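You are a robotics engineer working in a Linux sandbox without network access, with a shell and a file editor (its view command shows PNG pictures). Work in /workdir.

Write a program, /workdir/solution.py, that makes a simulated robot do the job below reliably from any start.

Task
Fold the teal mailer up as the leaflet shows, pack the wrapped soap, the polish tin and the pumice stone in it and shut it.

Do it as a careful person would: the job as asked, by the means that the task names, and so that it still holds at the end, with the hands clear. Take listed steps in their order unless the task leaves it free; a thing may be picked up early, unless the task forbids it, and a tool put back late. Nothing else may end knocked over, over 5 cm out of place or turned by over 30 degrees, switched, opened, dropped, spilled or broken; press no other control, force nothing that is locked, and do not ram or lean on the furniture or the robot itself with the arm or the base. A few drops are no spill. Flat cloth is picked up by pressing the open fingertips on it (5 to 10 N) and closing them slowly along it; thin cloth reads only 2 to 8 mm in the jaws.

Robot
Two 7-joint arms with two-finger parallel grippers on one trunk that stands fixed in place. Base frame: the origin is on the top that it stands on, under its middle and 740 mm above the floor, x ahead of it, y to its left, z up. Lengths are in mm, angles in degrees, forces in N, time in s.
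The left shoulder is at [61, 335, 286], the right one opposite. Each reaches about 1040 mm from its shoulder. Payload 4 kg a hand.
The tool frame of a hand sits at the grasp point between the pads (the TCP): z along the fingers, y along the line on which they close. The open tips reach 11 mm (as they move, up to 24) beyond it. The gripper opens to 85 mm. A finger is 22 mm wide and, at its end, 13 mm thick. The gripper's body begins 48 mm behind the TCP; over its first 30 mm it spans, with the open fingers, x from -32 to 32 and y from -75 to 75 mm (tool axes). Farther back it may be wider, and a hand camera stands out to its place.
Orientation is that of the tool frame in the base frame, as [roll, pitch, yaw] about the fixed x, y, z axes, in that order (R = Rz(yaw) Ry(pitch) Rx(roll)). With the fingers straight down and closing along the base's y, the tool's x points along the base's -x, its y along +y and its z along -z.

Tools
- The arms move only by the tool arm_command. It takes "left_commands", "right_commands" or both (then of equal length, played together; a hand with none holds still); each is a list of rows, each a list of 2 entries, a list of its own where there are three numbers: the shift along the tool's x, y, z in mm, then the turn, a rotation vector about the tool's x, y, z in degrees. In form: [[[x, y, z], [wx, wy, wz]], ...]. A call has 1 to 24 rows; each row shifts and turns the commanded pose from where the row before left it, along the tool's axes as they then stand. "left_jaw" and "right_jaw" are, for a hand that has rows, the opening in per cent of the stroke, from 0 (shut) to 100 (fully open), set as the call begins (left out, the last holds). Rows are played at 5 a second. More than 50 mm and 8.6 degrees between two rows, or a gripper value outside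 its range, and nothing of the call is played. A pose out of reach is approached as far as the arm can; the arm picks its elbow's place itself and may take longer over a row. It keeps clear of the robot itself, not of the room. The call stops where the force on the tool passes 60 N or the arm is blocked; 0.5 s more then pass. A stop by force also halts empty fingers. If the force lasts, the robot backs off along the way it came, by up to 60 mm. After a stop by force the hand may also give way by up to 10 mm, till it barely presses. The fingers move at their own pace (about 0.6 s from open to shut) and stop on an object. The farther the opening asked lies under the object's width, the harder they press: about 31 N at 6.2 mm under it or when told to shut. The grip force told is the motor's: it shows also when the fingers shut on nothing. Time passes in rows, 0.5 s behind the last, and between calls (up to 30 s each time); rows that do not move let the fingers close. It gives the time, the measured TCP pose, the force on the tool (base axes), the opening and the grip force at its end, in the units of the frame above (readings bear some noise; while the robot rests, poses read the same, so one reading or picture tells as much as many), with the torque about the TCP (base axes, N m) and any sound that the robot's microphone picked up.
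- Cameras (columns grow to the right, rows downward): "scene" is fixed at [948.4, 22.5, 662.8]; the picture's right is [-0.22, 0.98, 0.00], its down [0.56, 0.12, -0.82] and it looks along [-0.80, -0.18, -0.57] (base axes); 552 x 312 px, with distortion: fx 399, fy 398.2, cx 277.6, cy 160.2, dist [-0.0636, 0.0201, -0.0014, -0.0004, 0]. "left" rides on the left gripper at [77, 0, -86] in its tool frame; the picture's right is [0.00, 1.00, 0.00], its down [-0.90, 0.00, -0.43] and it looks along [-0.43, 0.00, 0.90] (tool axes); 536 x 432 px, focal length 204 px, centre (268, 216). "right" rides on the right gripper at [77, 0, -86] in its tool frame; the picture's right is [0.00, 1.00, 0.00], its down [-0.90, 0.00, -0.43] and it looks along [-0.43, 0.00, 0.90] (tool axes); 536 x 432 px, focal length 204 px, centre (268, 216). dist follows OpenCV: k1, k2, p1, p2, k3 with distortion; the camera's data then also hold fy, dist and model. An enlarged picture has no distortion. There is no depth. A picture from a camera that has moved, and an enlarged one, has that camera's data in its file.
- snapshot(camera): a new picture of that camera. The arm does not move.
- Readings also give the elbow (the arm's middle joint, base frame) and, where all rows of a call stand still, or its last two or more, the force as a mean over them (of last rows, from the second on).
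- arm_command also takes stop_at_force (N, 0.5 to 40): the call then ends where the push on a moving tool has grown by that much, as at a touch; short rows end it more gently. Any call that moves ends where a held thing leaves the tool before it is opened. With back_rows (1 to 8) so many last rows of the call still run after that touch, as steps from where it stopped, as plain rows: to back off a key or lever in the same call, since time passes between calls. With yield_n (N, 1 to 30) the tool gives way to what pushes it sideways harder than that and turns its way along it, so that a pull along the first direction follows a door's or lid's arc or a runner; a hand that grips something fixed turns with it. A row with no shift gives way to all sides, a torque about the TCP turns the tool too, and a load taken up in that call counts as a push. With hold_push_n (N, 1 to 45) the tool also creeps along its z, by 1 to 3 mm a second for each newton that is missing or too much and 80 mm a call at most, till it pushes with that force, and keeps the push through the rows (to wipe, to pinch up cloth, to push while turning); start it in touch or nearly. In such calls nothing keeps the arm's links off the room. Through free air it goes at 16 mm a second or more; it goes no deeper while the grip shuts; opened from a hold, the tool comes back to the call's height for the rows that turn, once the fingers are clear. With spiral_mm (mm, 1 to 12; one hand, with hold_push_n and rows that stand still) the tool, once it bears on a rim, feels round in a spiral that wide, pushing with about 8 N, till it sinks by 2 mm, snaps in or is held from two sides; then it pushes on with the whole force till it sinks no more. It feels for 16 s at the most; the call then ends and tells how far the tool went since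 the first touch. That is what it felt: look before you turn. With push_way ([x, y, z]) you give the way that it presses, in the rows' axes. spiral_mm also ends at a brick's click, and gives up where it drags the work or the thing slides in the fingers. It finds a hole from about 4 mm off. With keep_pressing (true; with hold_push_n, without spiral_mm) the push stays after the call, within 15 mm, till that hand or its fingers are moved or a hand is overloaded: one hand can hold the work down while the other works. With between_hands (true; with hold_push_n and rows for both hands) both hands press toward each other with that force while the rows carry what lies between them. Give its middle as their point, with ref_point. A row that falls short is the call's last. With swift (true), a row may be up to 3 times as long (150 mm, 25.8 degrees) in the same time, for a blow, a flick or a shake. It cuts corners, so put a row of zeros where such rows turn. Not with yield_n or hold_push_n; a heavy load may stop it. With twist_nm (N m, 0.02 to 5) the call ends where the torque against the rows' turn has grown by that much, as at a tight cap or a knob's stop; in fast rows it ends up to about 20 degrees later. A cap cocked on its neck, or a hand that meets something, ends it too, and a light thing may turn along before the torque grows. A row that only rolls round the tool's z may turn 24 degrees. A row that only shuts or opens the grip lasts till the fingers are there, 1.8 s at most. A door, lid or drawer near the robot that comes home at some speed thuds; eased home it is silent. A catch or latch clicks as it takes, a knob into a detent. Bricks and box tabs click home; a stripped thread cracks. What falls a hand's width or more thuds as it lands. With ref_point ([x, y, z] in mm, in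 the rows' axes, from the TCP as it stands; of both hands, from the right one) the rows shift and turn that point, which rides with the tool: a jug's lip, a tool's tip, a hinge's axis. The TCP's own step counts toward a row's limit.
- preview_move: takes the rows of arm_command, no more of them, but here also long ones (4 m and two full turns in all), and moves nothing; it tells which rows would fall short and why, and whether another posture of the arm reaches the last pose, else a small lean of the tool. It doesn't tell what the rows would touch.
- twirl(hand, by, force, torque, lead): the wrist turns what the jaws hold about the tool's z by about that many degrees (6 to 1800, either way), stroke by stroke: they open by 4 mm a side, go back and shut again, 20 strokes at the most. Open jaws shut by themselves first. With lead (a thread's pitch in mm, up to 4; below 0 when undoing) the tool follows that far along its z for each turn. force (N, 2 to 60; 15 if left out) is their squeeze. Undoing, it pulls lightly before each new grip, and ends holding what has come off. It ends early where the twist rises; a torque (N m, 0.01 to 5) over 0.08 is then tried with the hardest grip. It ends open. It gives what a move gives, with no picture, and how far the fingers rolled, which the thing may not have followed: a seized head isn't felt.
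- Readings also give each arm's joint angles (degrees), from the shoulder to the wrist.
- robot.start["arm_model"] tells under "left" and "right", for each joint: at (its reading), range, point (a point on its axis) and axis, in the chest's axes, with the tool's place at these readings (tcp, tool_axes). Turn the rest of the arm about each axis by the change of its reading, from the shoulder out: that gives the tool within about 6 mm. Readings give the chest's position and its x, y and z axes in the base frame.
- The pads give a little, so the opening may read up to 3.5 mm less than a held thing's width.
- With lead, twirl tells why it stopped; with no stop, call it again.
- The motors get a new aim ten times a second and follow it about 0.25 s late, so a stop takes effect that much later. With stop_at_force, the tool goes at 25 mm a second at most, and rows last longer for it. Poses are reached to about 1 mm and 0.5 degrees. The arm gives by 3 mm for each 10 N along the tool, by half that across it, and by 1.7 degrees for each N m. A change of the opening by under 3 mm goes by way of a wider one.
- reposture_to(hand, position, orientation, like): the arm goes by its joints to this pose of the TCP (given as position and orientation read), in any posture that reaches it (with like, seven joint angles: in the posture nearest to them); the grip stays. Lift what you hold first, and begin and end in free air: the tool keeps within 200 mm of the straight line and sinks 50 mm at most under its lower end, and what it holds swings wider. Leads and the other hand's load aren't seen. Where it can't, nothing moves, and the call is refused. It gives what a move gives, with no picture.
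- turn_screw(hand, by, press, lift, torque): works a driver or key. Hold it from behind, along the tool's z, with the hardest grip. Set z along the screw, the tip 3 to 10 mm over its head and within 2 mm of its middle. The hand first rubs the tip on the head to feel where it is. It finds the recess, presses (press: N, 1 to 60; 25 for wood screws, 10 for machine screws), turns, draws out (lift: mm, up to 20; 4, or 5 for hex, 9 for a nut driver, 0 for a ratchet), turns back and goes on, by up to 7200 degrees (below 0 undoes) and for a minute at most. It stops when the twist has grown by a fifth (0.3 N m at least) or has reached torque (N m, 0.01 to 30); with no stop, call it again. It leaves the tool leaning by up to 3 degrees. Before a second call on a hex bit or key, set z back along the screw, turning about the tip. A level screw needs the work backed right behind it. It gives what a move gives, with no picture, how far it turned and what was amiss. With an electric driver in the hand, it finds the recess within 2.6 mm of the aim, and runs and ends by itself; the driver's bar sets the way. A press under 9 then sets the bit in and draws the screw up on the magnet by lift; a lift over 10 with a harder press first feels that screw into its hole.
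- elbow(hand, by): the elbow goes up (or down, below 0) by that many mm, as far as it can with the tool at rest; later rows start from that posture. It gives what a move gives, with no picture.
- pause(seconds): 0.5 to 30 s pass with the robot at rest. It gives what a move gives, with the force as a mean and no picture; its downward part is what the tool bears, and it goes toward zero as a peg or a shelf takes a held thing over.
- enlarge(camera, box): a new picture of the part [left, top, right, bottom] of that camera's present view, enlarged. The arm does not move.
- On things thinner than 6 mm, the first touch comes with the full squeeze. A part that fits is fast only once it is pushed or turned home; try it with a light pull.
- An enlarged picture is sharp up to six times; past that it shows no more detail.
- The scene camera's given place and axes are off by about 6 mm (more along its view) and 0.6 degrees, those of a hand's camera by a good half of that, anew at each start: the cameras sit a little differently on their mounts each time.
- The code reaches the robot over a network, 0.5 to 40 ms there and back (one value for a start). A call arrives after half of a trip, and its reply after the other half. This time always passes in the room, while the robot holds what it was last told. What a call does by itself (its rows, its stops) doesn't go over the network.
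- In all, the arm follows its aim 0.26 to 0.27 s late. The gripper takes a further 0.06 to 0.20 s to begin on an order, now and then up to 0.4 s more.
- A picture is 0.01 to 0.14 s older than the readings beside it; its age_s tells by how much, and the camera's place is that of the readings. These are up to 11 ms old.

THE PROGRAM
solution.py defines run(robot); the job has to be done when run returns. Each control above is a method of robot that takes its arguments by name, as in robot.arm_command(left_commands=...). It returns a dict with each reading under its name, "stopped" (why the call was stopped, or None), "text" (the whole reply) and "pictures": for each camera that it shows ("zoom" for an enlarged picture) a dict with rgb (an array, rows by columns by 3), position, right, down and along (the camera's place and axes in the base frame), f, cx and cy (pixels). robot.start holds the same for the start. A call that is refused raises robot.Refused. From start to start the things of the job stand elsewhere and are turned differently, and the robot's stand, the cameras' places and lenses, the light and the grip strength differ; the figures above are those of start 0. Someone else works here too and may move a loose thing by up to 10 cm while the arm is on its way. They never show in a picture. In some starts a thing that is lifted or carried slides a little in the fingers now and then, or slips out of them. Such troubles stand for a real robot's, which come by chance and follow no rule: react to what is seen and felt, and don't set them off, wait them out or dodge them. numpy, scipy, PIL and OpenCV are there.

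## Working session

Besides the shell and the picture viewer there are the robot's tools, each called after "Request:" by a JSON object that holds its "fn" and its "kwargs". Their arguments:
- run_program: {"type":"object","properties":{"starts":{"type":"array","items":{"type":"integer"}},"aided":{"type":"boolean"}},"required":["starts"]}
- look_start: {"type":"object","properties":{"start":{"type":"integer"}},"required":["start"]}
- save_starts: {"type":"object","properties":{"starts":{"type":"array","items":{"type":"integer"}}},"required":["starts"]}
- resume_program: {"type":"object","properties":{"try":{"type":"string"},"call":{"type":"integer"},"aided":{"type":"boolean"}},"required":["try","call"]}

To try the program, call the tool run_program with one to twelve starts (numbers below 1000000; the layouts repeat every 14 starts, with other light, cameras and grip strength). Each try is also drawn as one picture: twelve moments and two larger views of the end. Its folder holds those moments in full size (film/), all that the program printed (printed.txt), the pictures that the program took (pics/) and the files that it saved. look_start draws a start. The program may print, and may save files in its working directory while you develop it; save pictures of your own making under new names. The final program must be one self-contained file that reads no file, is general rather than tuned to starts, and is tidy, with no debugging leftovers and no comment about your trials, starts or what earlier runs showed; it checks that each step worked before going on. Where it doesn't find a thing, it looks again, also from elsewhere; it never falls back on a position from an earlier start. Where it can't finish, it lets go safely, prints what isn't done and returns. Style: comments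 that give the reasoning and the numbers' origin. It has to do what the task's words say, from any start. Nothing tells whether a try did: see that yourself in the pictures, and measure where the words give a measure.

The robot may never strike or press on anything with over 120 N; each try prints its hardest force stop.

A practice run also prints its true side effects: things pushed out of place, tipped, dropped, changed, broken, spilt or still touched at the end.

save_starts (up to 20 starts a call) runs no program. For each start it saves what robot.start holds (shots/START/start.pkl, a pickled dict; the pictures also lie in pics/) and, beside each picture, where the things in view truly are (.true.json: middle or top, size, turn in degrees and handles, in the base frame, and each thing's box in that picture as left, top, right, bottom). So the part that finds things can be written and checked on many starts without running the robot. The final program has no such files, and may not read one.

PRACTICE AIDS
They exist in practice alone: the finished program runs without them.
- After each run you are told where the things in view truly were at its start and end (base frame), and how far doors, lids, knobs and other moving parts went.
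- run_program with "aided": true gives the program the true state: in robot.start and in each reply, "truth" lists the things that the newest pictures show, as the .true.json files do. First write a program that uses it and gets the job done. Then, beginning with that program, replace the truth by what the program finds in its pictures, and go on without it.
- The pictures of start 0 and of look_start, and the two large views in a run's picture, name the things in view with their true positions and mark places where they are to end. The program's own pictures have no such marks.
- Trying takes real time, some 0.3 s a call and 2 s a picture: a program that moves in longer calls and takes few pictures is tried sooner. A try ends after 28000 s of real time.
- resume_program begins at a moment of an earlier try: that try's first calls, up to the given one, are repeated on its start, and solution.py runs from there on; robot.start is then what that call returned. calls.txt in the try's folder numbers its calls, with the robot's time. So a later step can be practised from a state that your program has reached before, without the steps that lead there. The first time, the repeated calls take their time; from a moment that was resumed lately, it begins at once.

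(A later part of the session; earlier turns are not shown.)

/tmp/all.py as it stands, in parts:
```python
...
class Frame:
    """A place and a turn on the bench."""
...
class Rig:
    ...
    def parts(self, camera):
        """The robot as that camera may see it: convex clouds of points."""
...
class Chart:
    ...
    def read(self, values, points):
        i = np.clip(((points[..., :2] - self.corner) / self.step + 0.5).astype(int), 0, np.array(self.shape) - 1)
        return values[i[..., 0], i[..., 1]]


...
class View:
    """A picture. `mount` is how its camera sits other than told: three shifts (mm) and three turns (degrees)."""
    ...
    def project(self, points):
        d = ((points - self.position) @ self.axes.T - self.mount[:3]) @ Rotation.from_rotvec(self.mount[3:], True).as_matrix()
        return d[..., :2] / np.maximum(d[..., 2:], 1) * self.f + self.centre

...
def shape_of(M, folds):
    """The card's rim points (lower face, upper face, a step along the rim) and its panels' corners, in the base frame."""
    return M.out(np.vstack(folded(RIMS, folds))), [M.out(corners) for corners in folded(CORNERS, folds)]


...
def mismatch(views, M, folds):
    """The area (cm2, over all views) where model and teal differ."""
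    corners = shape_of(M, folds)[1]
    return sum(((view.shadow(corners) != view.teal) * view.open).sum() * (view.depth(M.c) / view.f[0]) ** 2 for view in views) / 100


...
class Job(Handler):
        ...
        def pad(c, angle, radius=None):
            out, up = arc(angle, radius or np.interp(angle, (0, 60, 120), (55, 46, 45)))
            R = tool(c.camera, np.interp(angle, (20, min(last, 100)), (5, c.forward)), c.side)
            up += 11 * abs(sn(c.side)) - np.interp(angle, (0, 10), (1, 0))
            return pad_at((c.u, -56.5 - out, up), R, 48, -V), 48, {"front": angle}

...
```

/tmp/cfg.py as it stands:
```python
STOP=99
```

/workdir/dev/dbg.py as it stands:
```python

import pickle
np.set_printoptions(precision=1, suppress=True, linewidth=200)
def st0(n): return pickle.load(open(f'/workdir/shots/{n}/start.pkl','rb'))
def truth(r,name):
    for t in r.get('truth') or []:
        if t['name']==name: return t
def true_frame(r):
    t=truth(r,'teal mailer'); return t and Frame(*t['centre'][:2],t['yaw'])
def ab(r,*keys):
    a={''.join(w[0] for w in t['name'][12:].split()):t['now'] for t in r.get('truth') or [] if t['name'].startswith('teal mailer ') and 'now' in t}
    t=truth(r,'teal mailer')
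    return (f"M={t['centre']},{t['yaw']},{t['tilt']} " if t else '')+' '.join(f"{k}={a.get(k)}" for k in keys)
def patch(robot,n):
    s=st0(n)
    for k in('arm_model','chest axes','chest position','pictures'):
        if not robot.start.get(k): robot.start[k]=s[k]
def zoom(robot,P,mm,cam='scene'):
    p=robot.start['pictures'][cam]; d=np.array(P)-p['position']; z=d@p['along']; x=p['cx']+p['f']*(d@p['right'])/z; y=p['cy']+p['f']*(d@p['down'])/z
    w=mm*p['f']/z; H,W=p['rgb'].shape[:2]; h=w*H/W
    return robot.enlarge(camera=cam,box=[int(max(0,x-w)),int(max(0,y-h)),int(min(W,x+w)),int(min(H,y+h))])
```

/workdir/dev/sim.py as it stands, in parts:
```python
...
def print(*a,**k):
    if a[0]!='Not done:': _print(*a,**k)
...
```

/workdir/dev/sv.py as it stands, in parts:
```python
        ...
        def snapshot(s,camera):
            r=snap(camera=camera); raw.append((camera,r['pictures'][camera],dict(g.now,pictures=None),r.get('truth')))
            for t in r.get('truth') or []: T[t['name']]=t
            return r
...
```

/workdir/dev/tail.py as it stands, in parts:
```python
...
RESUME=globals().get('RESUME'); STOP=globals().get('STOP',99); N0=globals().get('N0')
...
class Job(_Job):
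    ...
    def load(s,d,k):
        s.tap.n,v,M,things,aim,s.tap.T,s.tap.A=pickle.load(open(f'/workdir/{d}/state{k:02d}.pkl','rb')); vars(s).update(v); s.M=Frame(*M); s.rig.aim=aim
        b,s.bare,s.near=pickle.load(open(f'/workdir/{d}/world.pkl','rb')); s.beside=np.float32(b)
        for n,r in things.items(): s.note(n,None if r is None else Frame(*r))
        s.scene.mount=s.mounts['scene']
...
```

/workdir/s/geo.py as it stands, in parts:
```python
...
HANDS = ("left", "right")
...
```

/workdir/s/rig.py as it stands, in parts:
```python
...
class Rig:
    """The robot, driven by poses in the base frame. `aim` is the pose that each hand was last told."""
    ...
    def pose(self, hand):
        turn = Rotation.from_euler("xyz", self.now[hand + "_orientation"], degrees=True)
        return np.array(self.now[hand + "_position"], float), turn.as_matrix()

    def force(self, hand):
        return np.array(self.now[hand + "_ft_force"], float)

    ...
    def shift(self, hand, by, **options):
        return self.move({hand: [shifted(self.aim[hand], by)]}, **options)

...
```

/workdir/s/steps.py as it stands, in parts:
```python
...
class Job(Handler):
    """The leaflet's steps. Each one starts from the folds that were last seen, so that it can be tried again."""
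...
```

```bash
cd /workdir; cat > x <<'E'
#!/bin/bash
# x RUN STEP file : experiment build; file defines go(job,rig,robot)
cd /workdir
echo "RESUME=('runs/$1',$2); STOP=99" > /tmp/cfg.py
cat > /tmp/xt.py <<'F'

def _run(tap):
    job=Job(Rig(tap)); job.load(*RESUME); job.rig.aim={h:job.rig.pose(h) for h in HANDS}; job.M=true_frame(tap.start) or job.M
    go(job,job.rig,tap)
F
./mk s/geo.py s/rig.py s/eyes.py s/plan.py s/watch.py s/handle.py s/steps.py dev/dbg.py /tmp/cfg.py dev/tail.py /tmp/xt.py $3
E
chmod +x x; cat > /tmp/e.py <<'E'
def go(job,rig,robot):
    h='left'; print(rig.now['left_grasp_force'],rig.now['right_grasp_force'])
    robot.snapshot(camera='left'); robot.enlarge(camera='left',box=[168,180,368,340])
    for i in range(9):
        rig.shift(h,-2*Z)
        if rig.force(h)[2]>50 or 'click' in rig.heard: break
    print(rig.now['left_grasp_force']); robot.enlarge(camera='left',box=[168,180,368,340])
E
./x 058_start8 9 /tmp/e.py
```

```text
built
```

Request:
{"fn": "resume_program", "kwargs": {"try": "runs/058_start8", "call": 249, "aided": true}}

```text
start 8: the program ran to its end; ended at 413 s after 12 calls; force stops 1, the hardest at 62 N; side effects: set box front is still touched; picture: runs/059_start8/film.png
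truly, at the start (base frame, mm): teal mailer middle [213.0, -69.0, 2.0], turned 106.0 degrees; wrapped soap middle [300.0, 222.0, 9.0], turned -36.0 degrees; teal mailer inside top [209.0, -70.0, 3.0], turned 106.0 degrees; polish tin middle [181.0, 285.0, 9.0], turned 132.0 degrees; pumice stone middle [47.0, 163.0, 9.0], turned -20.0 degrees; brass thumb nut middle [295.0, 515.0, 18.0], turned 90.0 degrees; terminal cap middle [295.0, 450.0, 13.0], turned 90.0 degrees; terminal cap middle [295.0, 395.0, 13.0], turned 90.0 degrees; teal mailer front wall middle [296.0, -44.0, 2.0], turned to 0.0 degrees (shut 90.0, open 0.0); teal mailer left front ear middle [330.0, -164.0, 2.0], turned to -0.0 degrees (shut 90.0, open 0.0); clamp bar middle [232.0, 423.0, 14.0], turned 90.0 degrees; anode seal middle [230.0, 515.0, 16.0], turned 90.0 degrees; teal mailer right front ear middle [260.0, 75.0, 2.0], turned to -0.0 degrees (shut 90.0, open 0.0); heating element middle [155.0, 460.0, 68.0], turned 90.0 degrees; heater flange middle [235.0, 645.0, 94.0], turned 90.0 degrees; teal mailer left outer wall middle [251.0, -197.0, 2.0], turned to -0.0 degrees (shut 90.0, open 0.0)
truly, at the end (base frame, mm): teal mailer middle [272.0, -171.0, 2.0], turned 89.0 degrees; wrapped soap middle [300.0, 222.0, 9.0], turned -36.0 degrees; teal mailer inside top [268.0, -171.0, 3.0], turned 89.0 degrees; polish tin middle [181.0, 285.0, 9.0], turned 132.0 degrees; pumice stone middle [47.0, 163.0, 9.0], turned -20.0 degrees; teal mailer right wall top middle [273.0, -3.0, 2.0], turned to 0.7 degrees (shut 90.0, open 0.0); teal mailer right outer wall middle [273.0, -37.0, 2.0], turned to -0.0 degrees (shut 90.0, open 0.0); teal mailer right inner wall middle [273.0, 30.0, 2.0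], turned to 0.7 degrees (shut 90.0, open 0.0); teal mailer right back ear middle [218.0, -47.0, 32.0], turned to 18.5 degrees (shut 90.0, open 0.0); teal mailer left front ear middle [334.0, -295.0, 31.0], turned to -18.5 degrees (shut 90.0, open 0.0); teal mailer front wall middle [327.0, -172.0, 32.0], turned to 91.6 degrees (shut 90.0, open 0.0); teal mailer right front ear middle [303.0, -72.0, 30.0], turned to 91.5 degrees (shut 90.0, open 0.0); teal mailer left outer wall middle [270.0, -305.0, 2.0], turned to 0.1 degrees (shut 90.0, open 0.0); teal mailer left wall top middle [270.0, -339.0, 2.0], turned to 0.0 degrees (shut 90.0, open 0.0); teal mailer right lid wing middle [167.0, -56.0, 103.0], turned to -1.2 degrees (shut 90.0, open 0.0); teal mailer back wall middle [209.0, -171.0, 32.0], turned to 78.7 degrees (shut 90.0, open 0.0)
truly, parts that move: teal mailer front wall turns from 90 (shut) to 0 (open) degrees: 0 at the start, 0 to 150 on the way, 91.6 at the end; teal mailer left front ear turns from 90 (shut) to 0 (open) degrees: -0 at the start, -40.4 to -0 on the way, -18.5 at the end; teal mailer right front ear turns from 90 (shut) to 0 (open) degrees: -0 at the start, -40.4 to 164 on the way, 91.5 at the end; teal mailer left outer wall turns from 90 (shut) to 0 (open) degrees: -0 at the start, -0 to 3.7 on the way, 0.1 at the end; teal mailer left wall top turns from 90 (shut) to 0 (open) degrees: 0 at the start, 0 to 0.2 on the way, 0 at the end; teal mailer back wall turns from 90 (shut) to 0 (open) degrees: -0 at the start, -0 to 148.3 on the way, 78.7 at the end; teal mailer left back ear turns from 90 (shut) to 0 (open) degrees: 0 at the start, -12.7 to 0.4 on the way, -12.5 at the end; teal mailer left inner wall turns from 90 (shut) to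 0 (open) degrees: 0 at the start, 0 to 0 on the way, 0 at the end
25.5 27.4
25.3
calls 214 pics 3 t 413 cpu 1
```

```bash
cd /workdir; cat runs/059_start8/log.txt | cut -c1-200; diff <(head -249 runs/058_start8/calls.txt) <(head -249 runs/059_start8/calls.txt) | head -20; wc -l runs/059_start8/calls.txt; sed -n '130,145p' runs/058_start8/calls.txt
```

```text
205 407s go L[162,12,27] F[0,0,-1] w0.0 (rF[-3,0,16]) dM=[0, 0],0.0    
206 408s go L[162,12,24] F[-1,0,0] w0.0 (rF[-3,0,18]) dM=[0, 0],0.0    
207 409s go L[162,12,22] F[0,0,0] w0.0 (rF[-2,1,18]) dM=[0, 0],0.0    
208 409s go L[162,12,21] F[0,-1,0] w0.0 (rF[-4,0,16]) dM=[0, 0],0.0    
209 410s go L[163,11,19] F[0,0,0] w0.0 (rF[-2,0,16]) dM=[0, 0],0.0    
210 411s go L[162,12,17] F[1,0,0] w0.0 (rF[-3,0,16]) dM=[0, 0],0.0    
211 412s go L[163,11,14] F[0,-1,1] w0.0 (rF[-4,0,17]) dM=[0, 0],0.0    
212 412s go L[163,11,12] F[0,0,0] w0.0 (rF[-1,1,14]) dM=[0, 0],0.0    
213 413s go L[163,11,11] F[-1,0,0] w0.0 (rF[-3,0,16]) dM=[0, 0],0.0    
6,7c6,7
< 6 6.6 s elbow
< 7 6.8 s preview_move
---
> 6 6.5 s elbow
> 7 6.7 s preview_move
10,157c10,157
< 10 14.1 s arm_command
< 11 14.2 s snapshot
< 12 14.3 s preview_move
< 13 16.8 s arm_command
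< 14 16.9 s snapshot
< 15 17.0 s preview_move
< 16 20.4 s arm_command
< 17 20.4 s snapshot
< 18 20.5 s preview_move
< 19 22.7 s arm_command
< 20 23.4 s arm_command
< 21 23.6 s preview_move
< 22 27.3 s arm_command
261 runs/059_start8/calls.txt
130 217.4 s arm_command
131 218.8 s arm_command
132 220.7 s arm_command
133 220.8 s preview_move
134 222.5 s arm_command
135 223.2 s arm_command
136 225.6 s arm_command
137 234.1 s pause
138 235.9 s arm_command
139 237.6 s arm_command
140 240.0 s arm_command
141 240.0 s snapshot
142 240.1 s enlarge
143 244.6 s preview_move
144 247.7 s arm_command
145 248.4 s arm_command
```

View /workdir/runs/059_start8/film.png

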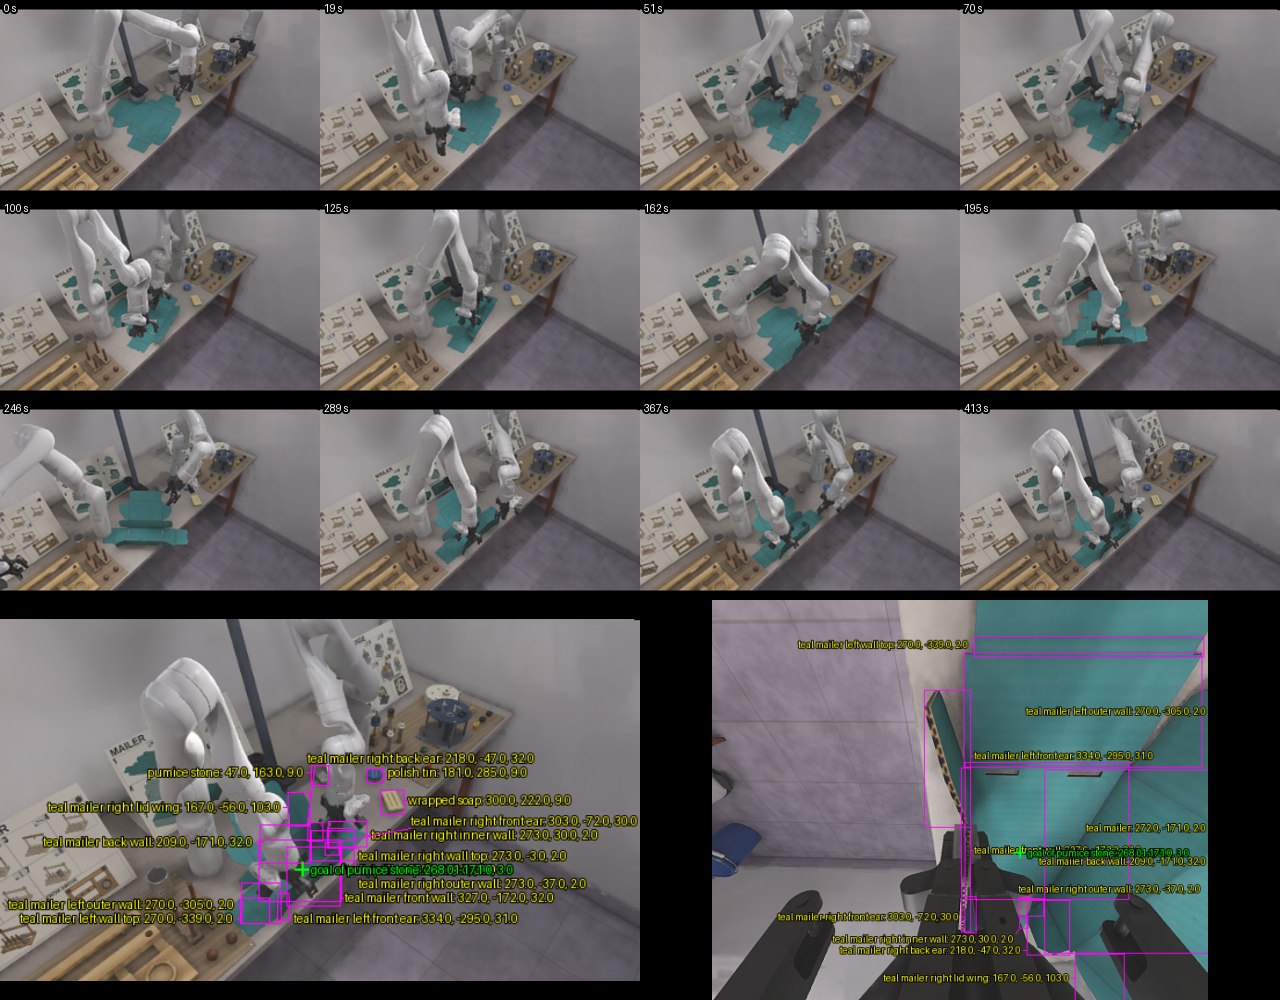

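```bash
cd /workdir; grep -n "def roll(" -A62 src/steps.py | cut -c1-200; tail -32 runs/045_start3/printed.txt | head -0; cut -c1-200 runs/046_start3/printed.txt | tail -34; grep -h "^M " runs/05[56]_start*/printed.txt | cut -c1-100
```

```text
269:    def roll(self, work, s):
270-        g, hand = self.rig, work.hand
271-        keys = ["lr"[s > 0] + k for k in ("ow", "wt", "iw", "fe", "be")]
272-        self.come(work)
273-        off = self.bite(hand, work.lifts[0], work.curl(0), -s * U, 9)
274-        self.run(hand, [(shifted(work.curl(a)[0], off), 0, a) for a in (10, 20, 30, 40, 50)], mm=4, keys=keys, parts=1)
275-        self.run(hand, [work.curl(40, 72), work.curl(6, 72)], mm=12, keys=keys)
276-        self.run(hand, [work.curl(a, r) for a, r in ((6, 56), (17, 53), (30, 51))], mm=5, keys=keys)
277-        self.run(hand, work.lifts[3:], mm=7, keys=keys, parts=4)
278-        if float(ab(g.now, keys[0]).split('=')[-1]) < 60: raise Failed('no lift')
279-        self.run(hand, [work.lift(55), work.lift(35), work.lift(18)], mm=15, keys=keys)
280-        first = work.overs[0][0]
281-        g.move({hand: [shifted(g.aim[hand], Z * 45), self.M.pose(shifted(first, Z * 60)), self.M.pose(first)]}, mm=25)
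282-        self.log(hand, "behind", *keys)
283-        self.roll2(work, s)
284-
285-    def roll2(self, work, s):
286-        g, hand = self.rig, work.hand
287-        keys = ["lr"[s > 0] + k for k in ("ow", "wt", "iw", "fe", "be")] + ["bw"]
288-        self.run(hand, work.overs[1:], mm=6, deg=4, keys=keys, parts=9)
289-        for z, width in ((33, 40), (30, 26)):
290-            g.move({hand: self.poses([work.down(z, 0, width, 0)])}, mm=6, jaws={hand: width})
291-            self.log(hand, f"jaws {width}", *keys)
292-        self.seat(hand, s, work.o["camera"])
293-
294-    def seat(self, hand, s, camera):
295-        g = self.rig
296-        keys = ["lr"[s > 0] + k for k in ("ow", "wt", "iw", "fe", "be")] + ["bw"]
297-
298-        def astride(lean):
299-            return self.M.pose(tips_at((s * 100.3, 0, 30), tool(camera, 0, s * lean), 10))
300-        g.heard = ""
301-        for _ in range(3):
302-            g.move({hand: [astride(-8)]}, mm=5, deg=4, jaws={hand: 22})
303-            self.log(hand, "tilt", *keys)
304-            g.jaws(hand, 0, 1)
305-            g.move({hand: [astride(2)]}, deg=2)
306-            self.log(hand, "rolled", *keys)
307-            if g.width(hand) < 11:
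308-                break
309-        for force in (20, 26, 32, 38):
310-            if "click" in g.heard:
311-                break
312-            self.bear(hand, force)
313-            self.log(hand, f"bear {force}", *keys)
314-        print([l for l in g.heard.split("\n") if "click" in l.lower()])
315-
316-    # ---- the lid and its flaps
317-    def wing_options(self, s):
318-        options = []
319-        for o in grid(hand=HANDS, lean=(8, 15, 22)):
320-            def on_lid(u, along, off, slope):
321-                return np.array([s * u, 62 + along * cs(slope) - off * sn(slope), 62 + along * sn(slope) + off * cs(slope)])
322-
323-            def turned(angle, width=3, behind=0, o=o):
324-                R = tool(90 - s * (90 + angle), -o["lean"])
325-                point = on_lid(92 + 38 * cs(angle), 68, 38 * sn(angle) - behind, 90 - o["lean"])
326-                return tips_at(point, R, width), width, {"lid": 6 - o["lean"], ("wing", s): angle}
327-
328-            def pushed(u, along, off, slope, lean, angle):
329-                return pad_at(on_lid(u, along, off + 11, slope), tool(-90, -lean), 40, s * U), 40, {"lid": slope - 84, ("wing", s): angle}
330-            around = turned(22, 75, 14 + (28 - o["lean"]) * 1.2)
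331-            turns = [(*around[:2], {})] + [turned(a) for a in (22, 40, 60, 80, 98)]
0.15 {'hand': 'right', 'camera': -90, 'forward': 15, 'side': 15} {'hand': 'left', 'camera': -90, 'forward': 0, 'side': 0}
outside r [-213.7  -30.8    5.6] F [-0.1  1.4  7.8] w 55.3 M=[295.0, 49.0, 2.0],85.0,0 
bite 1.0 1.6 3.1 r [-203.8  -31.9    5.4] F [-9.2 -1.2  4.7] w 56.7 M=[295.0, 49.0, 2.0],85.0,0 
bite 2.8 1.9 2.4 r [-203.4  -31.9    5.5] F [-10.1  -1.1   5.1] w 57.3 M=[295.0, 50.0, 2.0],85.0,0 
bite 4.3 2.2 0.2 r [-202.1  -32.     5.8] F [-10.7  -0.9   2.6] w 57.3 M=[295.0, 51.0, 2.0],85.0,0 
50 r [-178.8  -32.1   55.1] F [-4.5 -1.6  1.9] w 55.2 M=[295.0, 51.0, 2.0],85.0,0 low=0.1 lwt=14.8 liw=36.4 lfe=94.3 lbe=None
[6] r [-210.7  -31.4   11.2] F [-0.8 -0.8  0.3] w 54.9 M=[295.0, 51.0, 2.0],85.0,0 low=0.1 lwt=-0.6 liw=13.0 lfe=94.3 lbe=None
[30] r [-185.8  -31.    30.2] F [-3.5 -0.2  2.6] w 55.7 M=[295.0, 52.0, 2.0],85.0,0 low=-0.0 lwt=9.6 liw=32.6 lfe=94.3 lbe=92.5
[15, 45] r [-160.9  -32.3   61.5] F [-0.7  0.5 -0.4] w 54.7 M=[296.0, 52.0, 2.0],86.0,0 low=14.6 lwt=13.5 liw=39.7 lfe=94.3 lbe=92.5
[45, 45] r [-115.8  -29.9   96. ] F [-1.   0.1  1.1] w 55.2 M=[295.0, 51.0, 2.0],85.0,0 low=45.1 lwt=12.6 liw=39.9 lfe=94.3 lbe=92.5
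[60, 45] r [-88.6 -27.1 103.2] F [-0.4 -0.3  1.7] w 54.9 M=[295.0, 51.0, 2.0],85.0,0 low=64.9 lwt=10.3 liw=35.8 lfe=94.3 lbe=92.5
[75, 45] r [-59.7 -23.2 102.7] F [-0.1 -0.3  1.2] w 54.9 M=[295.0, 51.0, 2.0],85.0,0 low=86.0 lwt=7.4 liw=29.9 lfe=94.3 lbe=92.5
[18, 45] r [-158.   -30.5   66.4] F [ 0.5 -0.2  0.4] w 54.9 M=[295.0, 51.0, 2.0],85.0,0 low=39.5 lwt=1.4 liw=19.7 lfe=94.3 lbe=92.5
behind r [-244.1   -1.8   34.4] F [-0.4 -0.  -0.1] w 54.9 M=[295.0, 51.0, 2.0],85.0,0 low=39.5 lwt=1.4 liw=19.7 lfe=None lbe=None
[50, 3, 25] r [-198.    -2.3   76.9] F [-0.7  0.   0.2] w 54.6 M=[295.0, 51.0, 2.0],85.0,0 low=51.2 lwt=1.4 liw=19.7 lfe=94.3 lbe=None bw=83.5
[72, 5, 25] r [-155.4   -0.5   85.3] F [-1.1  0.1  0.9] w 54.6 M=[295.0, 51.0, 2.0],85.0,0 low=73.7 lwt=2.5 liw=21.0 lfe=94.3 lbe=92.5 bw=None
[90, 10, 25] r [-125.9   -0.9   74.6] F [-1.2  1.   1.9] w 54.6 M=[295.0, 51.0, 2.0],85.0,0 low=90.5 lwt=6.9 liw=27.2 lfe=94.3 lbe=92.5 bw=None
[90, 30, 25] r [-113.4   -1.3   69.9] F [-1.6 -0.   1.6] w 55.7 M=[295.0, 51.0, 2.0],85.0,0 low=90.6 lwt=13.0 liw=36.6 lfe=95.3 lbe=92.5 bw=None
[90, 50, 25] r [-100.8   -1.4   65.5] F [-2.6 -2.1  3.9] w 57.0 M=[295.0, 51.0, 2.0],85.0,0 low=90.6 lwt=23.9 liw=39.8 lfe=95.8 lbe=92.5 bw=None
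[90, 67, 25] r [-88.8  -1.4  56.8] F [-1.4 -0.9  4.3] w 57.4 M=[295.0, 51.0, 2.0],85.0,0 low=90.6 lwt=43.7 liw=39.9 lfe=95.8 lbe=92.5 bw=None
[90, 90, 10] r [-80.9  -4.4  49.8] F [-0.7 -0.6  2.9] w 57.5 M=[295.0, 51.0, 2.0],85.0,0 low=90.6 lwt=62.0 liw=38.5 lfe=95.8 lbe=92.5 bw=None
[90, 90, 20] r [-80.2  -3.2  42.2] F [ 0.2 -0.5  2.3] w 56.4 M=[295.0, 51.0, 2.0],85.0,0 low=90.5 lwt=79.9 liw=35.4 lfe=95.4 lbe=92.5 bw=None
[90, 90, 30] r [-78.8  -2.2  35.7] F [ 0.8 -1.2  1.8] w 55.0 M=[295.0, 51.0, 2.0],85.0,0 low=86.7 lwt=82.4 liw=40.1 lfe=94.3 lbe=88.9 bw=None
jaws 40 r [-85.9  -2.4  32.5] F [2.5 0.1 0.8] w 40.3 M=[295.0, 50.0, 2.0],85.0,0 low=87.4 lwt=80.0 liw=57.4 lfe=94.3 lbe=89.0 bw=None
jaws 26 r [-91.8  -2.6  29. ] F [2.2 0.9 0.9] w 27.0 M=[295.0, 50.0, 2.0],85.0,0 low=89.2 lwt=88.1 liw=66.0 lfe=93.6 lbe=89.3 bw=None
tilt r [-98.3  -3.1  29.6] F [2.6 0.5 0.9] w 23.2 M=[295.0, 49.0, 2.0],85.0,0 low=88.9 lwt=86.9 liw=78.2 lfe=89.5 lbe=89.4 bw=83.6
rolled r [-99.5  -2.7  30.8] F [ 1.1 -0.5  3.5] w 9.2 M=[295.0, 49.0, 2.0],85.0,0 low=90.2 lwt=63.6 liw=116.2 lfe=89.7 lbe=89.8 bw=83.6
bear 20 r [-99.5  -2.8  30.7] F [-1.2  2.  17.4] w 9.2 M=[295.0, 49.0, 2.0],85.0,0 low=90.2 lwt=63.8 liw=115.9 lfe=89.7 lbe=89.8 bw=83.6
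bear 26 r [-99.5  -2.9  28.8] F [-2.1  2.7 24.6] w 9.8 M=[295.0, 49.0, 2.0],85.0,0 low=89.7 lwt=81.2 liw=99.1 lfe=89.5 lbe=89.5 bw=83.6
['heard: click, click']
end r [-100.    -1.4  102.5] F [ 0.2 -0.2  0.1] w 39.3 M=[295.0, 49.0, 2.0],85.0,0 low=89.6 lwt=80.2 liw=99.0 bw=83.6 fw=91.0 l=None
M [0.7 0.9] -0.34 edge -45.0 365 views 10 t 37.3 cpu 7
M [0.5 0.2] -0.09 edge 0.0 364 views 10 t 31.8 cpu 7
M [-0.3  0.6] -0.04 edge -0.5 367 views 10 t 36.6 cpu 7
M [-0.1 -0.1] -0.15 edge 0.0 368 views 10 t 30.8 cpu 7
M [-0.1  0.3] 0.21 edge 0.0 410 views 10 t 34.5 cpu 7
M [0.3 0.9] 0.45 edge 0.0 411 views 10 t 32.4 cpu 7
M [0.4 0.2] -0.13 edge -45.5 362 views 10 t 28.6 cpu 7
M [-0.1  0.6] 0.35 edge 0.0 364 views 10 t 30.8 cpu 7
M [-0.7  0.2] -0.27 edge 0.0 411 views 10 t 31.8 cpu 6
M [-0.4 -0.6] 0.04 edge 0.5 360 views 10 t 32.9 cpu 7
M [-0.5  0.1] -0.52 edge -0.5 371 views 10 t 32.0 cpu 6
M [0.9 0.7] -0.31 edge -45.0 363 views 10 t 33.8 cpu 7
M [-0.5 -0.4] 0.2 edge 0.0 360 views 10 t 34.9 cpu 6
M [-0.9  0. ] 0.23 edge 0.0 363 views 10 t 34.0 cpu 6
```

```bash
cd /workdir; cat > dev/lk.py <<'E'
# offline: how well do saved looks tell hypotheses apart
import sys,glob,time
src=''.join(open(f'/workdir/s/{f}.py').read() for f in ('geo','rig','eyes','plan','watch','handle','steps'))
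exec(compile(src,'/tmp/all.py','exec')); exec(open('/workdir/dev/dbg.py').read())
KEY={'front':'fw','back':'bw','lid':'l','tuck':'tf'}
for s_,c_ in((1,'r'),(-1,'l')):
    for n_,k_ in(('front ear','fe'),('back ear','be'),('outer','ow'),('top','wt'),('inner','iw'),('wing','lw')): KEY[n_,s_]=c_+k_
def load(run,n):
    d=pickle.load(open(f'/workdir/runs/{run}/look{n:04d}.pkl','rb')); st=pickle.load(open(f'/workdir/runs/{run}/start.pkl','rb'))
    g=Rig(SimpleNamespace(start=st)); views=[]
    for _,cam,pic,now,tr in d['raw']:
        g.now=now; views.append(View(cam,dict(pic,rgb=cv2.imdecode(pic['rgb'],1)),d['mounts'][cam],g.parts(cam)))
    A={''.join(w[0] for w in n[12:].split()):t['now'] for n,t in d['T'].items() if n.startswith('teal mailer ') and 'now' in t}
    t=d['T']['teal mailer']
    return SimpleNamespace(d=d,views=views,rig=g,M=Frame(*d['after'][0]),folds=d['after'][1],true={k:A.get(v,0) for k,v in KEY.items()},TM=Frame(*t['centre'][:2],t['yaw']))
def draw(views,M,folds,out,scale=1.5):
    ims=[]
    for v in views:
        im=cv2.resize(np.uint8(v.rgb*(0.6+0.4*v.open[...,None])),None,fx=scale,fy=scale)
        for c in shape_of(M,folds)[1]: cv2.polylines(im,[np.int32(v.project(c[:len(c)//2])*scale)],True,(255,255,0),1)
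        ims.append(im)
    H=max(i.shape[0] for i in ims); cv2.imwrite(out,np.hstack([np.pad(i,((0,H-i.shape[0]),(0,0),(0,0))) for i in ims])[...,::-1])
if __name__=='__main__':
    run=sys.argv[1]
    for n in map(int,sys.argv[2:]):
        L=load(run,n); print('look',n); t=time.time()
        for name in ('front','back','lid',('front ear',1),('back ear',1),('front ear',-1),('back ear',-1),('outer',1)):
            an=np.arange(-30,111,20); m=np.array([[mismatch([v],L.M,{**L.folds,name:a}) for a in an] for v in L.views]); m0=np.array([mismatch([v],L.M,L.folds) for v in L.views])
            print(f'{KEY[name]:4} true {L.true[name]:4.0f}',*(m-m0[:,None]).round(1))
        print(m0,time.time()-t); draw(L.views,L.M,L.folds,f'/tmp/l{n}.png')
E
OMP_NUM_THREADS=1 python3 dev/lk.py 058_start8 176 181 186 192
```

```text
look 176
fw   true   90 [171.1 172.  149.4  96.8  17.5   0.5  -1.1  -2.2] [127.7 128.4 108.9  72.3  31.6   3.   -0.6   0.7]
bw   true   77 [1.5 0.  0.  0.  0.  0.  0.  0. ] [164.8 158.5  91.   69.8  49.9  21.9  41.4 129.6]
l    true  -30 [0.  0.  0.  0.  0.  0.  0.  7.2] [  1.2  33.4  84.2 142.5 157.3 163.7 158.7 165.2]
rfe  true  -20 [ 2.7 -1.  -0.8 -0.8 -0.8 -0.8 -0.8 -0.8] [2.8 1.  2.3 2.3 2.3 2.3 2.3 2.3]
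rbe  true  -19 [0. 0. 0. 0. 0. 0. 0. 0.] [0.  0.  1.7 2.2 1.2 0.1 0.  0. ]
lfe  true  -20 [0. 0. 0. 0. 0. 0. 0. 0.] [2.7 0.5 0.3 0.3 0.3 0.3 0.3 0.3]
lbe  true  -19 [0. 0. 0. 0. 0. 0. 0. 0.] [ 2.8  0.1  5.  10.  14.7 17.3 17.5 17.6]
row  true    0 [5.7 4.1 2.8 2.5 2.5 2.5 2.5 2.5] [19.1  2.9  6.7 19.2 27.4 25.  15.4 29.2]
[12.6 98.2] 0.4092988967895508
look 181
fw   true   90 [169.4 195.8 200.1 176.  116.6  31.1   0.   -0.6] [125.2 122.5 101.9  65.6  28.2   2.2  -0.1   0.1]
bw   true   76 [94.9 67.7 25.8 11.6  5.5 -0.   1.7  3.1] [167.6 160.6  91.2  68.5  44.6  17.8  44.3 128.4]
l    true  -30 [  0.    0.    0.1   0.2   0.4  17.5  52.8 104.2] [  0.4  33.2  82.5 139.7 156.3 156.2 156.2 164.2]
rfe  true   92 [6.9 3.6 0.  0.  0.  0.  0.  0. ] [7.1 0.9 0.  0.  0.  0.  0.  0. ]
rbe  true  -18 [0. 0. 0. 0. 0. 0. 0. 0.] [0. 0. 0. 0. 0. 0. 0. 0.]
lfe  true  -20 [0. 0. 0. 0. 0. 0. 0. 0.] [2.9 0.7 0.5 0.5 0.5 0.5 0.5 0.5]
lbe  true  -19 [ 3.9  3.9  9.   9.7  9.9 10.2 10.5  7.6] [ 3.4  0.1  5.2 10.3 15.1 18.  18.  18. ]
row  true    0 [ 50.   19.2  16.9  48.2  52.9  90.7 115.1 115.2] [29.7  7.7  9.2 14.5 19.4 25.8 33.  42. ]
[26.9 97.9] 0.3997960090637207
look 186
fw   true   90 [0. 0. 0. 0. 0. 0. 0. 0.] [124.2 119.9  99.6  65.   27.5   1.6  -0.1   0. ]
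bw   true   76 [56.9 46.2 36.  30.9 29.1  5.8 12.6 22.3] [167.9 159.1  91.7  69.5  49.   19.1  46.1 133. ]
l    true  -30 [ 0.6  4.4  8.8  9.3  9.3  9.3  9.3 11.7] [  2.3  32.6  83.8 141.7 158.1 166.1 161.7 165.7]
rfe  true   92 [0. 0. 0. 0. 0. 0. 0. 0.] [ 5.6 -0.4  0.   0.   0.   0.   0.   0. ]
rbe  true  -18 [ 0.9  3.8 14.6 24.  24.  24.  24.  24. ] [0.  0.  1.3 1.8 1.  0.1 0.  0. ]
lfe  true  -20 [0. 0. 0. 0. 0. 0. 0. 0.] [3.  0.4 0.3 0.3 0.3 0.3 0.3 0.3]
lbe  true  -19 [ 0.  0. -0. -0. -0. -0. -0. -0.] [ 2.8  0.1  5.5 10.3 14.8 17.7 17.7 17.9]
row  true    0 [ 59.7  34.1  45.7 112.  101.9 101.9 101.9 102. ] [42.3  6.7 13.4 29.2 36.7 43.2 46.1 56.3]
[  6.4 102.6] 0.40574193000793457
look 192
fw   true   90 [55.  54.6 54.3 53.9 53.1 49.2 -0.1 -0.8] [125.  121.4 100.   65.   27.9   2.   -0.2  -0.3]
bw   true   74 [119.7 100.8  67.7  39.   12.9   0.8   3.9   5.7] [171.  163.3  90.9  66.3  39.8  11.9  48.9 133. ]
l    true  -30 [ -0.    0.5   0.8   1.1   1.4  14.9  63.4 104.8] [  0.8  30.9  79.9 137.3 159.6 159.4 159.3 164.7]
rfe  true   92 [12.2 11.2  0.1  0.   0.   0.   0.   0. ] [6.2 0.2 0.  0.  0.  0.  0.  0. ]
rbe  true   93 [12.1 15.2 16.1 14.   9.7  3.5  0.  -0.1] [0. 0. 0. 0. 0. 0. 0. 0.]
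lfe  true  -20 [0. 0. 0. 0. 0. 0. 0. 0.] [3.1 0.4 0.5 0.5 0.5 0.5 0.5 0.5]
lbe  true  -19 [2.9 3.5 4.7 4.7 4.7 4.7 4.7 4.7] [ 3.1  0.6  5.3 10.4 15.4 18.6 18.7 18.9]
row  true    0 [ 87.9  35.8  40.7 122.7 182.3 193.5 197.  203.1] [35.1  2.4  3.6  8.2 12.6 18.7 30.4 48.3]
[30.2 99.8] 0.40232229232788086
```

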